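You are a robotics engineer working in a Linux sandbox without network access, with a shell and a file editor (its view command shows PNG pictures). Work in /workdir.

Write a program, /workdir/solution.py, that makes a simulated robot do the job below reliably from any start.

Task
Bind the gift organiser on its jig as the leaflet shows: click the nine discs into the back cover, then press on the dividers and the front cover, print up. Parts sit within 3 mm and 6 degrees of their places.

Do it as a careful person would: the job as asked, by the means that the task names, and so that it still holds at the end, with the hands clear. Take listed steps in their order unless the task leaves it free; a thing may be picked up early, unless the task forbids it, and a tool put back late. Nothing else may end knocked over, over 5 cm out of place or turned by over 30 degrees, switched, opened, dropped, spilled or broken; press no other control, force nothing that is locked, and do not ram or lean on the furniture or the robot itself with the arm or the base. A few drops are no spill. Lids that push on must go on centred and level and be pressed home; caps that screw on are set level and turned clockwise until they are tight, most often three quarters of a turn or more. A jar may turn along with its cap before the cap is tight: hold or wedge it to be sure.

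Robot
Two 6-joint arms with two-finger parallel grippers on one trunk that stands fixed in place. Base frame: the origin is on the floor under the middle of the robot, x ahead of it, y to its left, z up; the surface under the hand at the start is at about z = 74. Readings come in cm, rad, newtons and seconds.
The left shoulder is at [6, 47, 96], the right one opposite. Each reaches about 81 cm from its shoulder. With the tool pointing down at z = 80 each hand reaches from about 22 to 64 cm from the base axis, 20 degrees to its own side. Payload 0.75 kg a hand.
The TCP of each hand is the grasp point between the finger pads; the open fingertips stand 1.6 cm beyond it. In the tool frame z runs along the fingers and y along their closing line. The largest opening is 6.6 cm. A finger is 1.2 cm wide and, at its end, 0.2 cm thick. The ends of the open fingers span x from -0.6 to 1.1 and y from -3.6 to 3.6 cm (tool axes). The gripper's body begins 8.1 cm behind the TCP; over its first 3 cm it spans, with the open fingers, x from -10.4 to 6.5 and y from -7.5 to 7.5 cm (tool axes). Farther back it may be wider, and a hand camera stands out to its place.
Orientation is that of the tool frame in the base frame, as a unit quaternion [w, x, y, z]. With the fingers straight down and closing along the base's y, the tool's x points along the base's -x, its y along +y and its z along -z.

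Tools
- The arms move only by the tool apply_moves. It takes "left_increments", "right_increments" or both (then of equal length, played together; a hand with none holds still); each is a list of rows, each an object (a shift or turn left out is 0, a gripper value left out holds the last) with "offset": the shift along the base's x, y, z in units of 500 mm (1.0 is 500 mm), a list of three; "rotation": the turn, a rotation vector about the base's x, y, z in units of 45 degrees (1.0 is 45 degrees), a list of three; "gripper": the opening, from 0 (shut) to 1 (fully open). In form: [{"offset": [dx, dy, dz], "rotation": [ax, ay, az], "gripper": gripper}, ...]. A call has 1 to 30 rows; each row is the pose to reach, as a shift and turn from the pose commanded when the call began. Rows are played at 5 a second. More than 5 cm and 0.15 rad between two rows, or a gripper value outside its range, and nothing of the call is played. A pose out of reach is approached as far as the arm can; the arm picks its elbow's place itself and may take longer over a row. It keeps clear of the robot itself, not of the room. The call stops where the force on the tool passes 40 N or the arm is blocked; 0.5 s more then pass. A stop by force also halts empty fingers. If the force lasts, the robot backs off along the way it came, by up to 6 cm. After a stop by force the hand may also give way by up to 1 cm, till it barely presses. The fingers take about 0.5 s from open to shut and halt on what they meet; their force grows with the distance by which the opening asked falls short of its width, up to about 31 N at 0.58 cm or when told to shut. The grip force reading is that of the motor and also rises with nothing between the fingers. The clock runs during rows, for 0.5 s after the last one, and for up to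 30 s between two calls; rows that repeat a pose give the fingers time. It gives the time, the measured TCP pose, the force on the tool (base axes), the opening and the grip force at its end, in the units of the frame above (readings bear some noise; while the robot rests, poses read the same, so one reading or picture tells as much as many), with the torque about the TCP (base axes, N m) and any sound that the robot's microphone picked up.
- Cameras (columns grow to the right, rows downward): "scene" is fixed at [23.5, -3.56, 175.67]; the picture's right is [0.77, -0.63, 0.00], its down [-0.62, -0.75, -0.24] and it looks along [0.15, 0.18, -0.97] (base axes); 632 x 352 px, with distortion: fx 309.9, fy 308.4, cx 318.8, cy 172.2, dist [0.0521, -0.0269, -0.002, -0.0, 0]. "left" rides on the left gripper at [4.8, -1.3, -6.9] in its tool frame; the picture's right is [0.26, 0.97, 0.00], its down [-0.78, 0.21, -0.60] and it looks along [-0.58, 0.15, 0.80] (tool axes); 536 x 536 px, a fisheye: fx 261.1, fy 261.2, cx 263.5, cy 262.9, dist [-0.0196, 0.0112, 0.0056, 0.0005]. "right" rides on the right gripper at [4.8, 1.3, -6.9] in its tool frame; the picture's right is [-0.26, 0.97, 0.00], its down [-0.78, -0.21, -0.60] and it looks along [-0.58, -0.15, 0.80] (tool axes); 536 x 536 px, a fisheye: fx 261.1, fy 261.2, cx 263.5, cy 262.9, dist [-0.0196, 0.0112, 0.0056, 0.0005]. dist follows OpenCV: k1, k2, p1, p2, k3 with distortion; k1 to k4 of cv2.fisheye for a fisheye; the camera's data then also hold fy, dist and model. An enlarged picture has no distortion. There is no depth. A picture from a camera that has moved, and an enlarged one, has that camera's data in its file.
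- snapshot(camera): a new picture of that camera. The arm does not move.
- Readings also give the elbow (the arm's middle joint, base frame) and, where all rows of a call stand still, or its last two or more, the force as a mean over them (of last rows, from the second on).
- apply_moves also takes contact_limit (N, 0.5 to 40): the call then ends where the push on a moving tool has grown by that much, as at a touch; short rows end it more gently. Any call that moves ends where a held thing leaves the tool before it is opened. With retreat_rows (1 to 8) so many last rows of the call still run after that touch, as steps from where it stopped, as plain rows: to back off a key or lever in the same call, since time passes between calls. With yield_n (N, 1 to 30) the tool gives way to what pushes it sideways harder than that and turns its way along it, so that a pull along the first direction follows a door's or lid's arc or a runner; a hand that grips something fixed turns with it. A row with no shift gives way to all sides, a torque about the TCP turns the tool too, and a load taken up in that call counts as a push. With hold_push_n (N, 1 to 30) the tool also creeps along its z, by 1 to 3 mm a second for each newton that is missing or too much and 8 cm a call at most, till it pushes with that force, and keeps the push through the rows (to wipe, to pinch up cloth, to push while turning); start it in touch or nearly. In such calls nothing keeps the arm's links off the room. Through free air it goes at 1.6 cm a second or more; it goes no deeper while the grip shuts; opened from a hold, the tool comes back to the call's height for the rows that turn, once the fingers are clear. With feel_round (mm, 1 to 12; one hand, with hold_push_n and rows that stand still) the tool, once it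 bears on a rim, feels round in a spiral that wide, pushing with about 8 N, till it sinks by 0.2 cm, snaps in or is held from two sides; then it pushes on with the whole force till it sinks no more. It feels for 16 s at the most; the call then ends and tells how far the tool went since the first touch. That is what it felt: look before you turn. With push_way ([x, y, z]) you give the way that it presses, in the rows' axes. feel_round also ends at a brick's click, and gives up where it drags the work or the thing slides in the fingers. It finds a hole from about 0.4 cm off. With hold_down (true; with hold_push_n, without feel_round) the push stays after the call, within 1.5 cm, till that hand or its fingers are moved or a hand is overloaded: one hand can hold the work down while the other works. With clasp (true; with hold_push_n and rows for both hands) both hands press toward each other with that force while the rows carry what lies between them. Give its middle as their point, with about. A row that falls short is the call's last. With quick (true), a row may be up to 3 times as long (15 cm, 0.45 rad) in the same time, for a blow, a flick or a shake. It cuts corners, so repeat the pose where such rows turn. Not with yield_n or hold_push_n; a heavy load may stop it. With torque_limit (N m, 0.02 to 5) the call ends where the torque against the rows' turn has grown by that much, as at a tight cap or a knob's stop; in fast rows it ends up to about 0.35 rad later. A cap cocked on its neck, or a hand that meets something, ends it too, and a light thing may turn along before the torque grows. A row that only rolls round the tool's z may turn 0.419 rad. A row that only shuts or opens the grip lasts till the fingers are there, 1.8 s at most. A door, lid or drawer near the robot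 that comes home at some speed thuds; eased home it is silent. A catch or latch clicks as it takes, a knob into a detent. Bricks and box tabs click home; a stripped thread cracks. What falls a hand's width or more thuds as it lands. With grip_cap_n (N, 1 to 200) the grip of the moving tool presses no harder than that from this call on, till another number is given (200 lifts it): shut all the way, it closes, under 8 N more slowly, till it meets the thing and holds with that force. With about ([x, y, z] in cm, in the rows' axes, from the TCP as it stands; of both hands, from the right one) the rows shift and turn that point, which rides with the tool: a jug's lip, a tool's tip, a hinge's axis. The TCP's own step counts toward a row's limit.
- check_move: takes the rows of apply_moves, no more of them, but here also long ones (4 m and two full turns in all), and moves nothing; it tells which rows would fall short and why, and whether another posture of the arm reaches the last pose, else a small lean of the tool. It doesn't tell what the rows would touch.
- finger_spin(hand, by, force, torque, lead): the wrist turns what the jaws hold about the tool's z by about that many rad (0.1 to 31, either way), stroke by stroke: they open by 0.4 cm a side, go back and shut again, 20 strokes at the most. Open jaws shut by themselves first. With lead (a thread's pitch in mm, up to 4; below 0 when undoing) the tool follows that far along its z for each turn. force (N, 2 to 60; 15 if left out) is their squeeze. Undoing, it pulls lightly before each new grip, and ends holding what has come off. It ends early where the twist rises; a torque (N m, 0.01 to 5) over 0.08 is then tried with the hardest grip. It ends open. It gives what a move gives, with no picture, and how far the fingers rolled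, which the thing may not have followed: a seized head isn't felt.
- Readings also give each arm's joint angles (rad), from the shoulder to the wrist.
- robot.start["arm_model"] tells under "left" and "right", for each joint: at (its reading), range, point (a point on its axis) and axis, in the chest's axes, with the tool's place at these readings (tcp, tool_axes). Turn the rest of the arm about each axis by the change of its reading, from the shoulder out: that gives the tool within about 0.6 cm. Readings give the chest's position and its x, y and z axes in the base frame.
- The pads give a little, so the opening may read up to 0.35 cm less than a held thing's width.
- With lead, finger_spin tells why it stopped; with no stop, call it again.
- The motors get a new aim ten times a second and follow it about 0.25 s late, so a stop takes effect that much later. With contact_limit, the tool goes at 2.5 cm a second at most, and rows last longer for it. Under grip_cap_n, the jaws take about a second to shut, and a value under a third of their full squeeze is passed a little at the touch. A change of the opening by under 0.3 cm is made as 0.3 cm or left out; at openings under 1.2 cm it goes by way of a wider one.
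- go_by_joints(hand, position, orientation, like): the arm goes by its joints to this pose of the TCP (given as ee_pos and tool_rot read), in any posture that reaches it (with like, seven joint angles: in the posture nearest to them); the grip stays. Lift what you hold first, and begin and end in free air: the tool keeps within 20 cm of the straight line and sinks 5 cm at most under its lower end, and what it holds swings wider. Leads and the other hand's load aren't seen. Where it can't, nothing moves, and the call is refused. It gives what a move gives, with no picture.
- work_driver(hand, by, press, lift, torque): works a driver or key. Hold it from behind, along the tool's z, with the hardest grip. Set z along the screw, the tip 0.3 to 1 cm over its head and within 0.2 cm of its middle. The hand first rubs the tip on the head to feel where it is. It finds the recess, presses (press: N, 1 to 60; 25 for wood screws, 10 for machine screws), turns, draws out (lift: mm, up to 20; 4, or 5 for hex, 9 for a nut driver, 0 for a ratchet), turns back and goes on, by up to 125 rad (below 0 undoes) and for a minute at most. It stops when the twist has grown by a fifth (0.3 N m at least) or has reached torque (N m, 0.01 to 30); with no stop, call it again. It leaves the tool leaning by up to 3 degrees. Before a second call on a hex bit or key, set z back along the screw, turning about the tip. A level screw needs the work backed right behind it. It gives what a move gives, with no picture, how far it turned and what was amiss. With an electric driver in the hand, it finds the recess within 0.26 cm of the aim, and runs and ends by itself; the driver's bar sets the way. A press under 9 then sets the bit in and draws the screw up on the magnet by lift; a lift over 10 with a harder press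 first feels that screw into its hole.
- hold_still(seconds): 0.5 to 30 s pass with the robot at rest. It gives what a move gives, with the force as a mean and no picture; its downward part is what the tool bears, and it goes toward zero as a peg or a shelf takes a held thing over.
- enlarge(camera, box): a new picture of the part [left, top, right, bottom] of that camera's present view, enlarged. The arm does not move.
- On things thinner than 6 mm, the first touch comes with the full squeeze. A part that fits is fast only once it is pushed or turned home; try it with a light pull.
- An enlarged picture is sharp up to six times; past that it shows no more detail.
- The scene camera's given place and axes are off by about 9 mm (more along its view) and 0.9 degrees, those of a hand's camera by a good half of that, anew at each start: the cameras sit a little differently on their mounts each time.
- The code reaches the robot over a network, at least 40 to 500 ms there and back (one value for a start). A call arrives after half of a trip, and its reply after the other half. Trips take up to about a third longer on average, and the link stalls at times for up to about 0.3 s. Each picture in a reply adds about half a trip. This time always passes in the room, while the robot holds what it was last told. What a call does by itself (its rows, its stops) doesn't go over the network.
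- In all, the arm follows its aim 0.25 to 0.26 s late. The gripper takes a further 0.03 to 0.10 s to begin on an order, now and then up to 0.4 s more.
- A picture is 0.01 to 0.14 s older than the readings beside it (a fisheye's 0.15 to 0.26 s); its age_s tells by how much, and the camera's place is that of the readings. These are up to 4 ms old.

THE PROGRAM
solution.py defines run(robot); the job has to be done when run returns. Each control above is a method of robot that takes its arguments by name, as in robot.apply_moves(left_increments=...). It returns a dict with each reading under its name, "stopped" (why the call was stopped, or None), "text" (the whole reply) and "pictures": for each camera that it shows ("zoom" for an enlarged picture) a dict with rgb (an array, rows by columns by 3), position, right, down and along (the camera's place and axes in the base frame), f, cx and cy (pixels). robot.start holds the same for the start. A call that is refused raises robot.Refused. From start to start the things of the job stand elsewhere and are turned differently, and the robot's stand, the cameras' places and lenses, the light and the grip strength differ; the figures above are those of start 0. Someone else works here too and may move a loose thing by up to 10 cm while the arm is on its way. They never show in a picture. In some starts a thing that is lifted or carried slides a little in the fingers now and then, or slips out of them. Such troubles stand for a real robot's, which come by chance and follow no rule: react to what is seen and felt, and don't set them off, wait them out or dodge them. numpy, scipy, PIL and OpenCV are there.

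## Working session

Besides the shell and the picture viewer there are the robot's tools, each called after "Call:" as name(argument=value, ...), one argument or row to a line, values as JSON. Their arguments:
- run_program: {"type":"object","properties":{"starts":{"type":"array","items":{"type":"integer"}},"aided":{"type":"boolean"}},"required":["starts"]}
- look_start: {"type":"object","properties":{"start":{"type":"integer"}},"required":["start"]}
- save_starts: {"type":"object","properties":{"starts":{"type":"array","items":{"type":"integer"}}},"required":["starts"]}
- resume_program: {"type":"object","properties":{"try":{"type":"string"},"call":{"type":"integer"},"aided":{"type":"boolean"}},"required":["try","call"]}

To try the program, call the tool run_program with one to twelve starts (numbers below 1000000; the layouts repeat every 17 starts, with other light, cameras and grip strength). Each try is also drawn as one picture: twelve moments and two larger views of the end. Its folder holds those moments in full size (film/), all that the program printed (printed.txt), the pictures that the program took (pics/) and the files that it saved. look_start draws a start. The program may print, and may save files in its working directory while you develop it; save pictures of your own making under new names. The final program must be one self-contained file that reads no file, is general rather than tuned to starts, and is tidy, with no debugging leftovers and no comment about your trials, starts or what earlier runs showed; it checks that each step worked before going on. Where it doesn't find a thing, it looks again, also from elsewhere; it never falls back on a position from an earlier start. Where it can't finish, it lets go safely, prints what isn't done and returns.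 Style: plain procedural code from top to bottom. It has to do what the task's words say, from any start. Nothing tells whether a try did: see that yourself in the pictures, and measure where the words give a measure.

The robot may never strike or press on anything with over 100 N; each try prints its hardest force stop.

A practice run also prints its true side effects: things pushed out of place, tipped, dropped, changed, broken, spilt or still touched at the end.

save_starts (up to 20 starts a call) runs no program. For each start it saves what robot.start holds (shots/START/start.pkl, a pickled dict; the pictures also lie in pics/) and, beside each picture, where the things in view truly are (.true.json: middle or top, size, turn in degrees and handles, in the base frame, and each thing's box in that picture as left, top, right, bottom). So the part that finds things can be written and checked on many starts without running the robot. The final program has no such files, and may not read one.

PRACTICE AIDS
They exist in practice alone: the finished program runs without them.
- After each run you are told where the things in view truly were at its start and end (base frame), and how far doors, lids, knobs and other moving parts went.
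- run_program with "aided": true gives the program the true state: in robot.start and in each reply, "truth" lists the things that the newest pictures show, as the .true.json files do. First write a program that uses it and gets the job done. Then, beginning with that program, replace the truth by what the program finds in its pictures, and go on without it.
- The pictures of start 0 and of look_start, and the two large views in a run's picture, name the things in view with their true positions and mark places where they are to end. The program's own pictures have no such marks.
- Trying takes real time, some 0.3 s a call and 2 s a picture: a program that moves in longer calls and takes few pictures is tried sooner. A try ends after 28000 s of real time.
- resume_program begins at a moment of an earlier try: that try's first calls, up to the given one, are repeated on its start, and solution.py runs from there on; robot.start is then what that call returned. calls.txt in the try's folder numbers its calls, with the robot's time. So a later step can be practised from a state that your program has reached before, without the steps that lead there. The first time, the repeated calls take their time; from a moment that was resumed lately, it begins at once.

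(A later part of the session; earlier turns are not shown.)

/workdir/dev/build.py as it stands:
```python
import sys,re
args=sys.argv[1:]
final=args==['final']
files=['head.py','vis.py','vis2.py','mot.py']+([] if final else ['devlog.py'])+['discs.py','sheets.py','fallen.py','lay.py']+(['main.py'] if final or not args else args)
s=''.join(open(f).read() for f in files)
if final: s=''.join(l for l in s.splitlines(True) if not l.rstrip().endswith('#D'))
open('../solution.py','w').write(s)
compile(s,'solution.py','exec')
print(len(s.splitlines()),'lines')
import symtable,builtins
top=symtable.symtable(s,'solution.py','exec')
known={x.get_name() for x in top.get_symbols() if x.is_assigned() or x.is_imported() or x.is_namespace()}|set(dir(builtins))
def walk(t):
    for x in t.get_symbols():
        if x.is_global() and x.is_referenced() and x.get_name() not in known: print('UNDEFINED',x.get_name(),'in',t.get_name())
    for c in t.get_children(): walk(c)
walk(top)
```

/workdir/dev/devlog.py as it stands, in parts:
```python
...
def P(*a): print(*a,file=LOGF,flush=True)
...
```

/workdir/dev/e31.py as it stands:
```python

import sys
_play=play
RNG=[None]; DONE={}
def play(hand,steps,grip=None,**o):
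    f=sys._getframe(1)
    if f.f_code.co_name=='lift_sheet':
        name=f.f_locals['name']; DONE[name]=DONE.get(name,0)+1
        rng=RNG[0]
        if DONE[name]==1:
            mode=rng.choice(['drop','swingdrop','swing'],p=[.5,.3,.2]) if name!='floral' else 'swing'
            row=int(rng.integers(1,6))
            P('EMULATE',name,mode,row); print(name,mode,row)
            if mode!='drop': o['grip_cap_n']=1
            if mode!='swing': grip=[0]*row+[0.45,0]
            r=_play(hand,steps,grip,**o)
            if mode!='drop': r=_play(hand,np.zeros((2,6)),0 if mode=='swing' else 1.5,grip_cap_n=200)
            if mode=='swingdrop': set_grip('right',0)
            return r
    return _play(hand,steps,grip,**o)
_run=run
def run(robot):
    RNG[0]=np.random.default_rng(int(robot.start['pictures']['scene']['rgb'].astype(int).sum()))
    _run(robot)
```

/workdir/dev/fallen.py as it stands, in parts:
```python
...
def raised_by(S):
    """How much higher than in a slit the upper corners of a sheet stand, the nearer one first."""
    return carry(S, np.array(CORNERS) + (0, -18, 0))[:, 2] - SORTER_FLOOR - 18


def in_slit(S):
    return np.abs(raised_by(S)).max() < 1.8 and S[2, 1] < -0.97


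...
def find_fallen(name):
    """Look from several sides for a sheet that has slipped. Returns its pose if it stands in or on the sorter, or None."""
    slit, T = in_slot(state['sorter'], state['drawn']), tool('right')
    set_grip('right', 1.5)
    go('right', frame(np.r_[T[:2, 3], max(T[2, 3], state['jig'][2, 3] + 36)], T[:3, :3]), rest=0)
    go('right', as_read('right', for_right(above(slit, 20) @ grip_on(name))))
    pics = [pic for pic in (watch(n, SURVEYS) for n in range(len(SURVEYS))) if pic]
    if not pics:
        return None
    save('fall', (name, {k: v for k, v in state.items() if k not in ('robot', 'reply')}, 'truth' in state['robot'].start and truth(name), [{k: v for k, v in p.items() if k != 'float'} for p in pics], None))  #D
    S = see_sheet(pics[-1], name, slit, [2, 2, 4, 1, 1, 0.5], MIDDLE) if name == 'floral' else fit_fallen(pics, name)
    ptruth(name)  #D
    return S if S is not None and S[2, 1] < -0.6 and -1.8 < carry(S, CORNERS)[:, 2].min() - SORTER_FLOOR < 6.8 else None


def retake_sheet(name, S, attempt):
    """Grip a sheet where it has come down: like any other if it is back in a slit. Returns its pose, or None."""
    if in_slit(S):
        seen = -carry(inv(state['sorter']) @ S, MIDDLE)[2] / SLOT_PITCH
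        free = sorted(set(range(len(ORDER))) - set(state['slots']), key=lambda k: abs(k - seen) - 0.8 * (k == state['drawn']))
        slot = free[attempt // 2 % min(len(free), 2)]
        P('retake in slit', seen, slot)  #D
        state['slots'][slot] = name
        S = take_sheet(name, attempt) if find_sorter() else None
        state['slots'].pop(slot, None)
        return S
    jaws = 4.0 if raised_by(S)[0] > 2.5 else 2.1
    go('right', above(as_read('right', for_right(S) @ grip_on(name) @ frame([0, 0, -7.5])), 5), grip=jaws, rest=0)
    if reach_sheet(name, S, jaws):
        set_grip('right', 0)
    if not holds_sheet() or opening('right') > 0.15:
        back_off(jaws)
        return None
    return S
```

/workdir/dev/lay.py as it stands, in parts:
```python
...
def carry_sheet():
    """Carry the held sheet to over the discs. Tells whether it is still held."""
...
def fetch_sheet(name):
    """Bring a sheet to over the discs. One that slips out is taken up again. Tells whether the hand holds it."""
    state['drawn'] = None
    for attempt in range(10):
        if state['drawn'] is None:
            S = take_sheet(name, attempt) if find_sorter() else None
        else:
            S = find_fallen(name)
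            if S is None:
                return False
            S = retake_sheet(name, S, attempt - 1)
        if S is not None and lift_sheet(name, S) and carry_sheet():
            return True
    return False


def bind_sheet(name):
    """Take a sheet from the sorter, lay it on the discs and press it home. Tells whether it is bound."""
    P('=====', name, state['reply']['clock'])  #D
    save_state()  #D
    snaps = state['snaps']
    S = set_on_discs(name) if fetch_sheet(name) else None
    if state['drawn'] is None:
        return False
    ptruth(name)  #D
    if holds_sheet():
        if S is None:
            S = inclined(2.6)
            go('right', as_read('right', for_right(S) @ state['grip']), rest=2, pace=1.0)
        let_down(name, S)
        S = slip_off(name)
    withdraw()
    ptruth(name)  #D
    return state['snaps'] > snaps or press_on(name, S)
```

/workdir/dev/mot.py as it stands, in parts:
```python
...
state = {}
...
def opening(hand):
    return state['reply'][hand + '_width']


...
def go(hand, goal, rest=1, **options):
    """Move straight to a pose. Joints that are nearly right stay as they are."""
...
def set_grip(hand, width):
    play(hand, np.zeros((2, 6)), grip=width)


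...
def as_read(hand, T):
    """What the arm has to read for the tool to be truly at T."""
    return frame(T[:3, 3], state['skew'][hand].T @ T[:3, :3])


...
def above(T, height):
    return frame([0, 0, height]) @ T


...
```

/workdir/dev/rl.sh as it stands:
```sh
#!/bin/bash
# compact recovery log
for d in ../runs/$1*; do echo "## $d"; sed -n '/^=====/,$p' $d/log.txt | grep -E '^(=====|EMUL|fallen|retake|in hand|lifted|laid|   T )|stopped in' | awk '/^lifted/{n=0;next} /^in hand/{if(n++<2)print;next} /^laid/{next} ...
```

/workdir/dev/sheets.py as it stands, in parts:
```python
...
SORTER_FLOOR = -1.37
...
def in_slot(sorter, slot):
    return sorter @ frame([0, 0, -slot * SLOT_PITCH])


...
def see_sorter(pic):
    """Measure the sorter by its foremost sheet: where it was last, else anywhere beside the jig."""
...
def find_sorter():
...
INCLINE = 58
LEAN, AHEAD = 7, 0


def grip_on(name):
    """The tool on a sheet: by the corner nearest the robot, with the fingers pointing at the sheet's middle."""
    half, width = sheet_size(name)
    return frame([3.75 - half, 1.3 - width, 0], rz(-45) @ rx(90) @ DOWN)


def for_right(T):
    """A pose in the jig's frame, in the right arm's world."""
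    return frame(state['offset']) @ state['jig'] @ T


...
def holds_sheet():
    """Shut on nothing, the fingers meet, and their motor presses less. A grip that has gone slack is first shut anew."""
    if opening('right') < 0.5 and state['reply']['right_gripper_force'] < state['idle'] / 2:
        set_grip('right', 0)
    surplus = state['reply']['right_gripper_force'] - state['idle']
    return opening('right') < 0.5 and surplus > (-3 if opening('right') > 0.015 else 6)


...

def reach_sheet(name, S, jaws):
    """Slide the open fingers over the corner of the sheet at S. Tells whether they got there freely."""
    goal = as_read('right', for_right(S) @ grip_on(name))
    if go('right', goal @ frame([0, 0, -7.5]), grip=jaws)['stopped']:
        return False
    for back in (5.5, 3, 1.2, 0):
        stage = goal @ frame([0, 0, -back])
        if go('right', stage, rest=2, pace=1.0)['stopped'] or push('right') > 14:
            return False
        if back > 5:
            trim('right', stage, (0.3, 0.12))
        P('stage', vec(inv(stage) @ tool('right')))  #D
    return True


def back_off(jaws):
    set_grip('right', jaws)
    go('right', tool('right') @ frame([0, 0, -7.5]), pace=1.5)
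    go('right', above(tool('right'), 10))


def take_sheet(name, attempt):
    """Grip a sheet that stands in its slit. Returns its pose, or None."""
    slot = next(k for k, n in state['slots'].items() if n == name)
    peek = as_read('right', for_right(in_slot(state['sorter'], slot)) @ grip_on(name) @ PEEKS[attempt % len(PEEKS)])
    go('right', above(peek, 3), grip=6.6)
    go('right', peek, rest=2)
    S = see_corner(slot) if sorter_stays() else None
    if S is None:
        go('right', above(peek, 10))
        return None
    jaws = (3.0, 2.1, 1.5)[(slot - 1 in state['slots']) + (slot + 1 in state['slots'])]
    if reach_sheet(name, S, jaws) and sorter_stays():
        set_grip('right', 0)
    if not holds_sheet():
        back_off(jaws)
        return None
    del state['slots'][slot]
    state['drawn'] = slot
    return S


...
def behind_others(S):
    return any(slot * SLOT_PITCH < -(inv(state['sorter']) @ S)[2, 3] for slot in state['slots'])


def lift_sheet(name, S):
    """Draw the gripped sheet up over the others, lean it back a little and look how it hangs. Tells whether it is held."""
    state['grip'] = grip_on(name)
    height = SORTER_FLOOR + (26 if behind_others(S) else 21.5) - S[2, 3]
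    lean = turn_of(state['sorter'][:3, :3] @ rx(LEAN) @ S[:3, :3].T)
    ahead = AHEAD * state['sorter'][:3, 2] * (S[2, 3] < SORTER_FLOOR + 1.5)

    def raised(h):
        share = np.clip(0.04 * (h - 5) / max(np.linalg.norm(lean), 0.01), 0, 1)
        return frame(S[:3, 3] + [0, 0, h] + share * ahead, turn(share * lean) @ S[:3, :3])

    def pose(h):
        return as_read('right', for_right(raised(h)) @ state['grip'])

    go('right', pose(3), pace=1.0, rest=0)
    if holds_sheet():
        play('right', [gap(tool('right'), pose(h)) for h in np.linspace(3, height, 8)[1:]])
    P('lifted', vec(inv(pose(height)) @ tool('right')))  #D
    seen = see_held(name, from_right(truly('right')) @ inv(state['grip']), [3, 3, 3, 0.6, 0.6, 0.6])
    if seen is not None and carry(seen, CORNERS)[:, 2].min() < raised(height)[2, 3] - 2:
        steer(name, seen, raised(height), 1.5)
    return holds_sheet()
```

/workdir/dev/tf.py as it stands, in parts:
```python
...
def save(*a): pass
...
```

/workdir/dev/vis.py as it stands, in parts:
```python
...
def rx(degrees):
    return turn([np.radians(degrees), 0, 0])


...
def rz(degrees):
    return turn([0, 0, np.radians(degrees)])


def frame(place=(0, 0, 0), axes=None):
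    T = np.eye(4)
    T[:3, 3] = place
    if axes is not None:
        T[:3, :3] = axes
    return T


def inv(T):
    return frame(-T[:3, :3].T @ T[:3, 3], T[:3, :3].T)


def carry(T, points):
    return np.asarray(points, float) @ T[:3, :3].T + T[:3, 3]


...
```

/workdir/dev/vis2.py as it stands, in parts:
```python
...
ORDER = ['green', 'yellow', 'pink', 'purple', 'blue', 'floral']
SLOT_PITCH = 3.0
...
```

```bash
cd /workdir/dev; for s in 0 2; do echo "## $s"; tac ../runs/047_start$s/log.txt | sed '/^fallen/q' | tac | cut -c1-175 | grep -v "^glance" | head -30; done; grep -h "^fallen" -A1 ../runs/047_start2/log.txt | tail -6
```

```text
## 0
fallen [ 0.7   0.16  0.04 -0.63 -0.07  0.08] [349 317 317] [41.85 -5.82 84.79]
   T yellow gifts divider [41.9, -5.7, 84.7] -83.0 89 [75.2, 94.2]
retake in slit 0.011035740508689607 0
   205.9 l [ 0.75 -0.32 -1.34] 4 g6.6  p [ 45.93  25.84 101.56] F [-14.6, 4.1, -4.3] w 6.6 0.2 
watch [ 1.29 -0.22 -0.16  0.06 -0.17 -0.15] 0.9357601713062098
sheet yellow [-89.56  -5.06   5.08  -2.54 -28.48  -1.31] 0.8494623655913979 [ 0.34  0.4  -0.01 -0.64 -0.06 -0.03]
   209.1 r [ -6.87   3.94 -11.75] 6 g6.6  p [27.59 -2.83 99.66] F [0.5, 0.3, 4.1] w 6.6 0.1 
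   210.5 r [ 0.08 -0.06 -2.69] 4   p [27.48 -2.84 97.01] F [-0.3, 1.0, 4.0] w 6.6 0.1 
sheet yellow [-89.55  -5.11   5.17  -2.53 -28.48  -1.31] 0.8521505376344086 [ 0.35 -0.09  0.02  0.01 -0.06 -0.  ]
corner [ 0.13 -0.81 -0.42  1.04  0.41 -0.72] 0.6231578947368421 lean 0.3204286314095147 0.6917293233082706
   214.6 r [ 2.18 -5.31  0.89] 4 g2.1  p [29.65 -8.17 96.43] F [1.4, 12.7, -2.0] w 2.12 0.1 
   216.4 r [ 1.4   0.28 -3.04] 6   p [31.02 -7.94 94.89] F [-1.9, -2.1, 3.8] w 2.12 0.0 
stage [-0.15 -0.28 -0.08 -0.01 -0.01 -0.05]
   218.2 r [ 1.76  0.31 -1.77] 6   p [32.69 -7.7  92.98] F [-4.0, -9.6, 1.0] w 2.12 0.0 
stage [-0.11  0.22  0.05  0.1  -0.01 -0.  ]
   219.7 r [ 1.31  0.18 -1.23] 4   p [33.61 -7.07 92.33] F [-7.8, -5.3, 8.7] w 2.08 0.1 
stage [-0.79 -0.27 -0.44 -0.12  0.51 -0.64]
   221.2 r [ 1.21 -0.35 -1.46] 4   p [34.43 -6.69 91.94] F [-12.3, -0.1, 18.0] w 2.02 0.1 
   222.2 r [0. 0. 0.] 2 g2.1  p [34.45 -6.68 91.93] F [-11.8, 0.5, 17.2] w 2.02 0.0 
   224.2 r [-5.3  -1.1   6.56] 7   p [30.26 -8.85 95.59] F [4.8, 11.7, -3.5] w 2.12 0.1 
   225.9 r [ 0.08  0.28 10.32] 5   p [ 30.37  -8.35 105.53] F [0.6, 0.5, -6.8] w 2.12 0.1 
## 2
fallen [21.86 -1.84  0.11  0.17  1.26  4.93] [308 335 299] [41.01 -9.08 82.95]
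   T yellow gifts divider [41.2, -9.7, 82.8] -97.0 67 [74.0, 91.6]
   213.5 r [ -5.63  -2.88 -12.18] 6 g2.1  p [ 27.65 -13.92  99.62] F [3.1, 11.0, -0.3] w 2.11 0.1 
   215.2 r [ 0.24  0.92 -7.  ] 4 g2.1  p [ 27.79 -13.09  93.68] F [-0.6, 2.4, 5.6] w 2.11 0.1 
   217.1 r [ 1.54  0.6  -0.85] 5   p [ 29.11 -12.93  92.37] F [-4.1, -9.9, 1.1] w 2.11 0.1 
   218.6 r [0.11 0.09 0.14] 3   p [ 29.3  -12.75  92.47] F [-3.6, -10.5, 0.4] w 2.11 0.1 
stage [-0.1  -0.07 -0.61  0.03  0.03  0.09]
   220.7 r [ 1.86  0.31 -1.63] 6   p [ 30.98 -12.29  91.19] F [-5.1, -7.8, 4.7] w 2.06 0.1 
stage [-0.59 -0.41 -0.45 -0.09  0.25 -0.27]
   222.6 r [ 1.41  0.09 -1.53] 5   p [ 32.26 -11.73  90.02] F [-7.0, -2.5, 7.8] w 1.99 0.0 
stage [-0.97  0.04 -0.6   0.01  0.54 -0.27]
   224.3 r [ 1.01 -0.3  -1.17] 4   p [ 33.25 -11.79  89.64] F [-12.0, -5.4, 15.8] w 1.99 0.1 
   225.6 r [0. 0. 0.] 2 g2.1  p [ 33.28 -11.77  89.64] F [-10.9, -5.4, 16.5] w 2.02 0.0 
   228.1 r [-5.6  -1.23  6.14] 8   p [ 28.2  -13.41  93.71] F [4.1, 10.6, -2.6] w 2.11 0.1 
   230.1 r [ 0.08  0.31 10.3 ] 5   p [ 28.11 -13.18 103.4 ] F [-0.2, 0.1, -7.9] w 2.11 0.0 
--
fallen [19.8  -0.42 -0.02 -1.29  1.25  4.49] [311 341 326] [39.49 -8.97 83.08]
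   T yellow gifts divider [39.7, -9.5, 82.9] -98.0 69 [74.0, 91.8]
--
fallen [21.86 -1.84  0.11  0.17  1.26  4.93] [308 335 299] [41.01 -9.08 82.95]
   T yellow gifts divider [41.2, -9.7, 82.8] -97.0 67 [74.0, 91.6]
```

```bash
cd /workdir/dev; python3 - <<'E'
def rep(t,old,new):
    assert t.count(old)==1,(t.count(old),old)
    return t.replace(old,new)
a=open('sheets.py').read()
a=rep(a,"LEAN, AHEAD = 7, 0\n","")
a=rep(a,"@ rx(LEAN) @","@ rx(7) @")
a=rep(a," + share * ahead, turn",", turn")
a=rep(a,"    ahead = AHEAD * state['sorter'][:3, 2] * (S[2, 3] < SORTER_FLOOR + 1.5)\n","")
i=a.index("    jaws = (3.0, 2.1, 1.5)["); j=a.index("    if reach_sheet(name, S, jaws) and")
a=a[:i]+"    jaws = jaws_for(slot)\n"+a[j:]
a=rep(a,"def reach_sheet(",'''def jaws_for(slot):
    return (3.0, 2.1, 1.5)[(slot - 1 in state['slots']) + (slot + 1 in state['slots'])]


def reach_sheet(''')
open('sheets.py','w').write(a)
f=open('fallen.py').read()
f=rep(f,'''    save('fall',''','''    if behind_others(slit):
        see_sorter(pics[-1])
    save('fall',''')
f=f[:f.index("def retake_sheet(")]+'''def retake_sheet(name, S, attempt):
    """Grip a sheet where it has come down; each further attempt aims a little differently. Returns its pose, or None."""
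    jaws = 4.0 if raised_by(S)[0] > 2.5 else 2.1
    if in_slit(S):
        along, _, depth = carry(inv(state['sorter']) @ S, (0, -16, 0))
        free = sorted(set(range(len(ORDER))) - set(state['slots']),
                      key=lambda k: abs(k + depth / SLOT_PITCH) - 0.8 * (k == state['drawn']))
        slot = free[attempt // 3 % len(free)]
        jaws = jaws_for(slot)
        if behind_others(S):
            S = in_slot(state['sorter'], slot) @ frame([along, 0, 0])
        P('retake in slit', along, depth, slot)  #D
    S = S @ frame([0, 0, (0, 0.3, -0.3)[attempt % 3] * jaws])
    go('right', above(as_read('right', for_right(S) @ grip_on(name) @ frame([0, 0, -7.5])), 5), grip=jaws, rest=0)
    if reach_sheet(name, S, jaws):
        set_grip('right', 0)
    if not holds_sheet() or opening('right') > 0.15:
        back_off(jaws)
        return None
    return S
'''
open('fallen.py','w').write(f)
b=open('lay.py').read()
i=b.index("    state['drawn'] = None\n"); j=b.index("def bind_sheet(")
b=b[:i]+'''    state['drawn'], misses = None, 0
    for _ in range(10):
        if state['drawn'] is None:
            S = take_sheet(name, misses) if find_sorter() else None
        else:
            S = find_fallen(name)
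            if S is None:
                return False
            S = retake_sheet(name, S, misses)
        misses = misses + 1 if S is None else 0
        if S is not None and lift_sheet(name, S) and carry_sheet():
            return True
    return False


'''+b[j:]
open('lay.py','w').write(b)
e=open('e31.py').read()
e=rep(e,"mode=rng.choice(['drop','swingdrop','swing'],p=[.5,.3,.2]) if name!='floral' else 'swing'\n            row=int(rng.integers(1,6))",
"mode=rng.choice(['drop','swingdrop','shallow'],p=[.5,.3,.2])\n            row=int(rng.integers(0,7)) if name in('green','pink') else int(rng.integers(0,2))\n            if name=='floral': row=0\n            if mode=='shallow': return _play(hand,steps,grip,**o)")
e+='''
_reach=reach_sheet
def reach_sheet(name,S,jaws):
    if name not in DONE and RNG[0].random()<0.25:
        P('EMULATE shallow',name); print(name,'shallow'); DONE[name]=5
        S=S@frame([-1.0,-1.9,0])@frame(grip_on(name)[:3,3],rz(RNG[0].uniform(-14,6)))@frame(-grip_on(name)[:3,3])
    return _reach(name,S,jaws)
'''
e=e.replace("['drop','swingdrop','shallow'],p=[.5,.3,.2]","['drop','swingdrop'],p=[.6,.4]")
open('e31.py','w').write(e)
E
python3 build.py main.py e31.py
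```

```text
1641 lines
```

Call:
run_program(
  starts=[8,9,10,11],
  aided=true,
)

```text
start 8: the program ran to its end; ended at 1219 s after 730 calls; force stops 0; side effects: none; picture: runs/048_start8/film.png
truly, at the start (base frame, cm): gold binding disc middle [31.9, 38.4, 76.3], turned -85.0 degrees; gold binding disc middle [32.3, 33.2, 76.3], turned -85.0 degrees; gold binding disc middle [32.7, 28.0, 76.3], turned -85.0 degrees; gold binding disc middle [38.8, 39.0, 76.3], turned -85.0 degrees; gold binding disc middle [39.3, 33.8, 76.3], turned -85.0 degrees; gold binding disc middle [39.7, 28.6, 76.3], turned -85.0 degrees; gold binding disc middle [45.8, 39.5, 76.3], turned -85.0 degrees; gold binding disc middle [46.2, 34.4, 76.3], turned -85.0 degrees; gold binding disc middle [46.7, 29.2, 76.3], turned -85.0 degrees; green budget divider middle [39.4, -19.9, 84.7], turned 90.0 degrees; yellow gifts divider middle [39.4, -10.9, 84.7], turned 90.0 degrees; pink cards divider middle [39.4, -22.9, 84.7], turned 90.0 degrees; purple party divider middle [39.4, -13.9, 84.7], turned 90.0 degrees; blue menu divider middle [39.4, -16.9, 84.7], turned 90.0 degrees; floral front cover middle [39.4, -26.0, 84.7], turned -90.0 degrees; red check back cover middle [39.4, 7.8, 76.7], turned -90.0 degrees
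truly, at the end (base frame, cm): gold binding disc middle [44.5, 17.9, 77.2], turned -90.0 degrees; gold binding disc middle [36.9, 18.0, 77.2], turned -90.0 degrees; gold binding disc middle [29.3, 18.0, 77.2], turned -90.0 degrees; gold binding disc middle [47.1, 17.9, 77.2], turned -90.0 degrees; gold binding disc middle [39.4, 18.0, 77.2], turned -90.0 degrees; gold binding disc middle [31.8, 18.0, 77.2], turned -90.0 degrees; gold binding disc middle [49.6, 17.9, 77.2], turned -90.0 degrees; gold binding disc middle [42.0, 17.9, 77.2], turned -91.0 degrees; gold binding disc middle [34.4, 18.0, 77.2], turned -89.0 degrees; green budget divider middle [39.4, 8.0, 76.8], turned -90.0 degrees; yellow gifts divider middle [39.4, 8.0, 77.0], turned -90.0 degrees; pink cards divider middle [39.4, 8.0, 77.2], turned -90.0 degrees; purple party divider middle [39.3, 8.0, 77.4], turned -91.0 degrees; blue menu divider middle [39.4, 8.0, 77.5], turned -90.0 degrees; floral front cover middle [39.4, 8.0, 77.7], turned -90.0 degrees; red check back cover middle [39.4, 8.0, 76.7], turned -90.0 degrees
green drop 3
yellow swingdrop 1
pink shallow
purple swingdrop 0
blue drop 0
floral drop 0
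Done: nine discs, five dividers and the front cover clicked home.

start 9: the program ran to its end; ended at 879 s after 633 calls; force stops 0; side effects: none; picture: runs/048_start9/film.png
truly, at the start (base frame, cm): gold binding disc middle [30.6, 36.5, 76.3], turned -77.0 degrees; gold binding disc middle [31.7, 31.5, 76.3], turned -77.0 degrees; gold binding disc middle [32.9, 26.4, 76.3], turned -77.0 degrees; gold binding disc middle [37.5, 38.1, 76.3], turned -77.0 degrees; gold binding disc middle [38.6, 33.0, 76.3], turned -77.0 degrees; gold binding disc middle [39.7, 27.9, 76.3], turned -77.0 degrees; gold binding disc middle [44.3, 39.6, 76.3], turned -77.0 degrees; gold binding disc middle [45.4, 34.5, 76.3], turned -77.0 degrees; gold binding disc middle [46.5, 29.4, 76.3], turned -77.0 degrees; green budget divider middle [38.5, -19.8, 84.7], turned 92.0 degrees; yellow gifts divider middle [38.2, -10.8, 84.7], turned 92.0 degrees; pink cards divider middle [38.7, -22.8, 84.7], turned 92.0 degrees; purple party divider middle [38.3, -13.8, 84.7], turned 92.0 degrees; blue menu divider middle [38.4, -16.8, 84.7], turned 92.0 degrees; floral front cover middle [38.8, -25.9, 84.7], turned -88.0 degrees; red check back cover middle [39.4, 7.8, 76.7], turned -90.0 degrees
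truly, at the end (base frame, cm): gold binding disc middle [44.5, 17.9, 77.2], turned -90.0 degrees; gold binding disc middle [36.9, 17.9, 77.2], turned -90.0 degrees; gold binding disc middle [29.2, 17.9, 77.2], turned -90.0 degrees; gold binding disc middle [47.0, 17.9, 77.2], turned -90.0 degrees; gold binding disc middle [39.4, 17.9, 77.2], turned -90.0 degrees; gold binding disc middle [31.8, 17.9, 77.2], turned -90.0 degrees; gold binding disc middle [49.6, 17.9, 77.2], turned -90.0 degrees; gold binding disc middle [41.9, 17.9, 77.2], turned -90.0 degrees; gold binding disc middle [34.3, 17.9, 77.2], turned -90.0 degrees; green budget divider middle [39.4, 7.9, 76.8], turned -90.0 degrees; yellow gifts divider middle [39.4, 7.9, 77.0], turned -90.0 degrees; pink cards divider middle [39.4, 7.9, 77.2], turned -90.0 degrees; purple party divider middle [39.5, 7.9, 77.4], turned -89.0 degrees; blue menu divider middle [39.5, 7.9, 77.5], turned -90.0 degrees; floral front cover middle [39.4, 7.9, 77.7], turned -90.0 degrees; red check back cover middle [39.4, 7.9, 76.7], turned -90.0 degrees
green shallow
yellow swingdrop 1
pink drop 3
purple drop 1
blue shallow
floral drop 0
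Done: nine discs, five dividers and the front cover clicked home.

start 10: the program ran to its end; ended at 1102 s after 668 calls; force stops 0; side effects: none; picture: runs/048_start10/film.png
truly, at the start (base frame, cm): gold binding disc middle [35.5, 45.4, 76.3], turned -95.0 degrees; gold binding disc middle [35.0, 40.2, 76.3], turned -95.0 degrees; gold binding disc middle [34.6, 35.1, 76.3], turned -95.0 degrees; gold binding disc middle [42.5, 44.8, 76.3], turned -95.0 degrees; gold binding disc middle [42.0, 39.6, 76.3], turned -95.0 degrees; gold binding disc middle [41.5, 34.4, 76.3], turned -95.0 degrees; gold binding disc middle [49.4, 44.1, 76.3], turned -95.0 degrees; gold binding disc middle [49.0, 39.0, 76.3], turned -95.0 degrees; gold binding disc middle [48.5, 33.8, 76.3], turned -95.0 degrees; green budget divider middle [39.1, -15.6, 84.7], turned 89.0 degrees; yellow gifts divider middle [39.2, -6.6, 84.7], turned 89.0 degrees; pink cards divider middle [39.1, -18.6, 84.7], turned 89.0 degrees; purple party divider middle [39.2, -9.6, 84.7], turned 89.0 degrees; blue menu divider middle [39.2, -12.6, 84.7], turned 89.0 degrees; floral front cover middle [39.0, -21.7, 84.7], turned -91.0 degrees; disc holder middle [42.0, 39.6, 74.8], turned -95.0 degrees
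truly, at the end (base frame, cm): gold binding disc middle [44.5, 22.8, 77.2], turned -90.0 degrees; gold binding disc middle [36.9, 22.8, 77.2], turned -90.0 degrees; gold binding disc middle [29.2, 22.8, 77.2], turned -89.0 degrees; gold binding disc middle [47.0, 22.8, 77.2], turned -89.0 degrees; gold binding disc middle [39.4, 22.8, 77.2], turned -90.0 degrees; gold binding disc middle [31.8, 22.8, 77.2], turned -90.0 degrees; gold binding disc middle [49.6, 22.8, 77.2], turned -90.0 degrees; gold binding disc middle [41.9, 22.8, 77.2], turned -90.0 degrees; gold binding disc middle [34.3, 22.8, 77.2], turned -90.0 degrees; green budget divider middle [39.4, 12.8, 76.8], turned -90.0 degrees; yellow gifts divider middle [39.4, 12.8, 77.0], turned -90.0 degrees; pink cards divider middle [39.4, 12.8, 77.2], turned -90.0 degrees; purple party divider middle [39.4, 12.8, 77.4], turned -90.0 degrees; blue menu divider middle [39.5, 12.8, 77.5], turned -89.0 degrees; floral front cover middle [39.4, 12.8, 77.7], turned -90.0 degrees; red check back cover middle [39.4, 12.8, 76.7], turned -90.0 degrees
green swingdrop 0
yellow drop 0
pink drop 2
purple swingdrop 1
blue swingdrop 0
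floral shallow
Done: nine discs, five dividers and the front cover clicked home.

start 11: the program ran to its end; ended at 1256 s after 826 calls; force stops 0; side effects: none; picture: runs/048_start11/film.png
truly, at the start (base frame, cm): gold binding disc middle [32.8, 38.5, 76.3], turned -89.0 degrees; gold binding disc middle [32.9, 33.3, 76.3], turned -89.0 degrees; gold binding disc middle [33.1, 28.1, 76.3], turned -89.0 degrees; gold binding disc middle [39.8, 38.6, 76.3], turned -89.0 degrees; gold binding disc middle [39.9, 33.4, 76.3], turned -89.0 degrees; gold binding disc middle [40.1, 28.2, 76.3], turned -89.0 degrees; gold binding disc middle [46.8, 38.8, 76.3], turned -89.0 degrees; gold binding disc middle [46.9, 33.6, 76.3], turned -89.0 degrees; gold binding disc middle [47.0, 28.4, 76.3], turned -89.0 degrees; green budget divider middle [39.8, -19.4, 84.7], turned 97.0 degrees; yellow gifts divider middle [38.6, -10.5, 84.7], turned 97.0 degrees; pink cards divider middle [40.1, -22.4, 84.7], turned 97.0 degrees; purple party divider middle [39.0, -13.5, 84.7], turned 97.0 degrees; blue menu divider middle [39.4, -16.5, 84.7], turned 97.0 degrees; floral front cover middle [40.5, -25.5, 84.7], turned -83.0 degrees; disc holder middle [39.9, 33.4, 74.8], turned -89.0 degrees
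truly, at the end (base frame, cm): gold binding disc middle [44.5, 17.9, 77.2], turned -91.0 degrees; gold binding disc middle [36.9, 17.9, 77.2], turned -90.0 degrees; gold binding disc middle [29.3, 17.9, 77.2], turned -90.0 degrees; gold binding disc middle [47.1, 17.9, 77.2], turned -90.0 degrees; gold binding disc middle [39.4, 17.9, 77.2], turned -90.0 degrees; gold binding disc middle [31.8, 17.9, 77.2], turned -89.0 degrees; gold binding disc middle [49.6, 17.9, 77.2], turned -90.0 degrees; gold binding disc middle [42.0, 17.9, 77.2], turned -91.0 degrees; gold binding disc middle [34.4, 17.9, 77.2], turned -90.0 degrees; green budget divider middle [39.4, 7.9, 76.8], turned -90.0 degrees; yellow gifts divider middle [39.5, 7.9, 77.0], turned -90.0 degrees; pink cards divider middle [39.4, 7.9, 77.2], turned -90.0 degrees; purple party divider middle [39.5, 7.9, 77.4], turned -90.0 degrees; blue menu divider middle [39.5, 7.9, 77.5], turned -90.0 degrees; floral front cover middle [39.4, 7.9, 77.8], turned -90.0 degrees; red check back cover middle [39.4, 7.9, 76.7], turned -90.0 degrees
green drop 2
yellow drop 0
pink drop 2
purple drop 1
blue drop 0
floral shallow
Done: nine discs, five dividers and the front cover clicked home.
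```

```bash
cd /workdir/dev; mkdir -p bak048; cp head.py vis.py vis2.py mot.py discs.py sheets.py fallen.py lay.py main.py bak048/; for s in 8 9 10 11; do echo "## $s"; awk '/^=====/{if(n)printf "%s f%d s%d | ", n, f, s; n=$2; f=0; s=0} /^fallen/{f++} /hold_push/{s++} END{printf "%s f%d s%d\n", n,f,s}' ../runs/048_start$s/log.txt; done; cat fallen.py | sed -n '60,150p'; python3 build.py
```

```text
## 8
green f1 s0 | yellow f1 s0 | pink f0 s2 | purple f1 s0 | blue f1 s4 | floral f0 s0
## 9
green f0 s0 | yellow f1 s0 | pink f1 s0 | purple f1 s0 | blue f0 s0 | floral f0 s0
## 10
green f1 s4 | yellow f0 s0 | pink f1 s0 | purple f1 s2 | blue f1 s0 | floral f0 s0
## 11
green f1 s0 | yellow f1 s0 | pink f1 s0 | purple f1 s0 | blue f1 s17 | floral f0 s0
    sigma = np.r_[np.radians([14, 5, 9]), 3, 3, 4]
    middle = pivot + [0, -3, -slot * SLOT_PITCH]
    moves = rng.normal(size=(3000, 6)) * sigma
    for n in range(24):
        turns = turn(moves[:, :3])
        scores = coverage(views, name, turns, middle + moves[:, 3:] - turns @ pivot) - 0.3 * ((moves / sigma) ** 2).sum(1)
        best = moves[np.argsort(-scores)[:40]]
        a, b, c = best[rng.integers(len(best), size=(3, 500))]
        moves = np.vstack([best, a + 0.6 * (b - c) + rng.normal(size=a.shape) * sigma * 0.25 * 0.85 ** n])
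    return state['sorter'] @ frame(middle + best[0, 3:], turn(best[0, :3])) @ frame(-pivot)


def raised_by(S):
    """How much higher than in a slit the upper corners of a sheet stand, the nearer one first."""
    return carry(S, np.array(CORNERS) + (0, -18, 0))[:, 2] - SORTER_FLOOR - 18


def in_slit(S):
    return np.abs(raised_by(S)).max() < 1.8 and S[2, 1] < -0.97


def fit_fallen(pics, name):
    """The pose of a divider that stands in or on the sorter, by its colour and then its edges, or None."""
    views = [(pic, sheet_maps(pic, name)) for pic in pics]
    S = search_fallen(views, name, state['drawn'])
    depth = -carry(inv(state['sorter']) @ S, (0, -14, 0))[2]
    for pic, maps in views:
        pic['hidden'] = cv2.dilate(np.uint8(maps[..., 1] < depth - 1.2), np.ones((3, 3))) > 0
    S, on = fit_outline([(pic, pic['eye']) for pic in pics], face_outline(name), S, [10, 4, 4, 1, 1, 1], [4, 3, 2, 2], (0, -16, 0))
    P('fallen', vec(inv(in_slot(state['sorter'], state['drawn'])) @ S), on.sum(1), carry(state['jig'] @ S, (0, -9.5, 0)))  #D
    return S if on.sum(1).mean() > (15 if in_slit(S) else 70) else None


def find_fallen(name):
    """Look from several sides for a sheet that has slipped. Returns its pose if it stands in or on the sorter, or None."""
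    slit, T = in_slot(state['sorter'], state['drawn']), tool('right')
    set_grip('right', 1.5)
    go('right', frame(np.r_[T[:2, 3], max(T[2, 3], state['jig'][2, 3] + 36)], T[:3, :3]), rest=0)
    go('right', as_read('right', for_right(above(slit, 20) @ grip_on(name))))
    pics = [pic for pic in (watch(n, SURVEYS) for n in range(len(SURVEYS))) if pic]
    if not pics:
        return None
    if behind_others(slit):
        see_sorter(pics[-1])
    save('fall', (name, {k: v for k, v in state.items() if k not in ('robot', 'reply')}, 'truth' in state['robot'].start and truth(name), [{k: v for k, v in p.items() if k != 'float'} for p in pics], None))  #D
    S = see_sheet(pics[-1], name, slit, [2, 2, 4, 1, 1, 0.5], MIDDLE) if name == 'floral' else fit_fallen(pics, name)
    ptruth(name)  #D
    return S if S is not None and S[2, 1] < -0.6 and -1.8 < carry(S, CORNERS)[:, 2].min() - SORTER_FLOOR < 6.8 else None


def retake_sheet(name, S, attempt):
    """Grip a sheet where it has come down; each further attempt aims a little differently. Returns its pose, or None."""
    jaws = 4.0 if raised_by(S)[0] > 2.5 else 2.1
    if in_slit(S):
        along, _, depth = carry(inv(state['sorter']) @ S, (0, -16, 0))
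        free = sorted(set(range(len(ORDER))) - set(state['slots']),
                      key=lambda k: abs(k + depth / SLOT_PITCH) - 0.8 * (k == state['drawn']))
        slot = free[attempt // 3 % len(free)]
        jaws = jaws_for(slot)
        if behind_others(S):
            S = in_slot(state['sorter'], slot) @ frame([along, 0, 0])
        P('retake in slit', along, depth, slot)  #D
    S = S @ frame([0, 0, (0, 0.3, -0.3)[attempt % 3] * jaws])
    go('right', above(as_read('right', for_right(S) @ grip_on(name) @ frame([0, 0, -7.5])), 5), grip=jaws, rest=0)
    if reach_sheet(name, S, jaws):
        set_grip('right', 0)
    if not holds_sheet() or opening('right') > 0.15:
        back_off(jaws)
        return None
    return S
1608 lines
```

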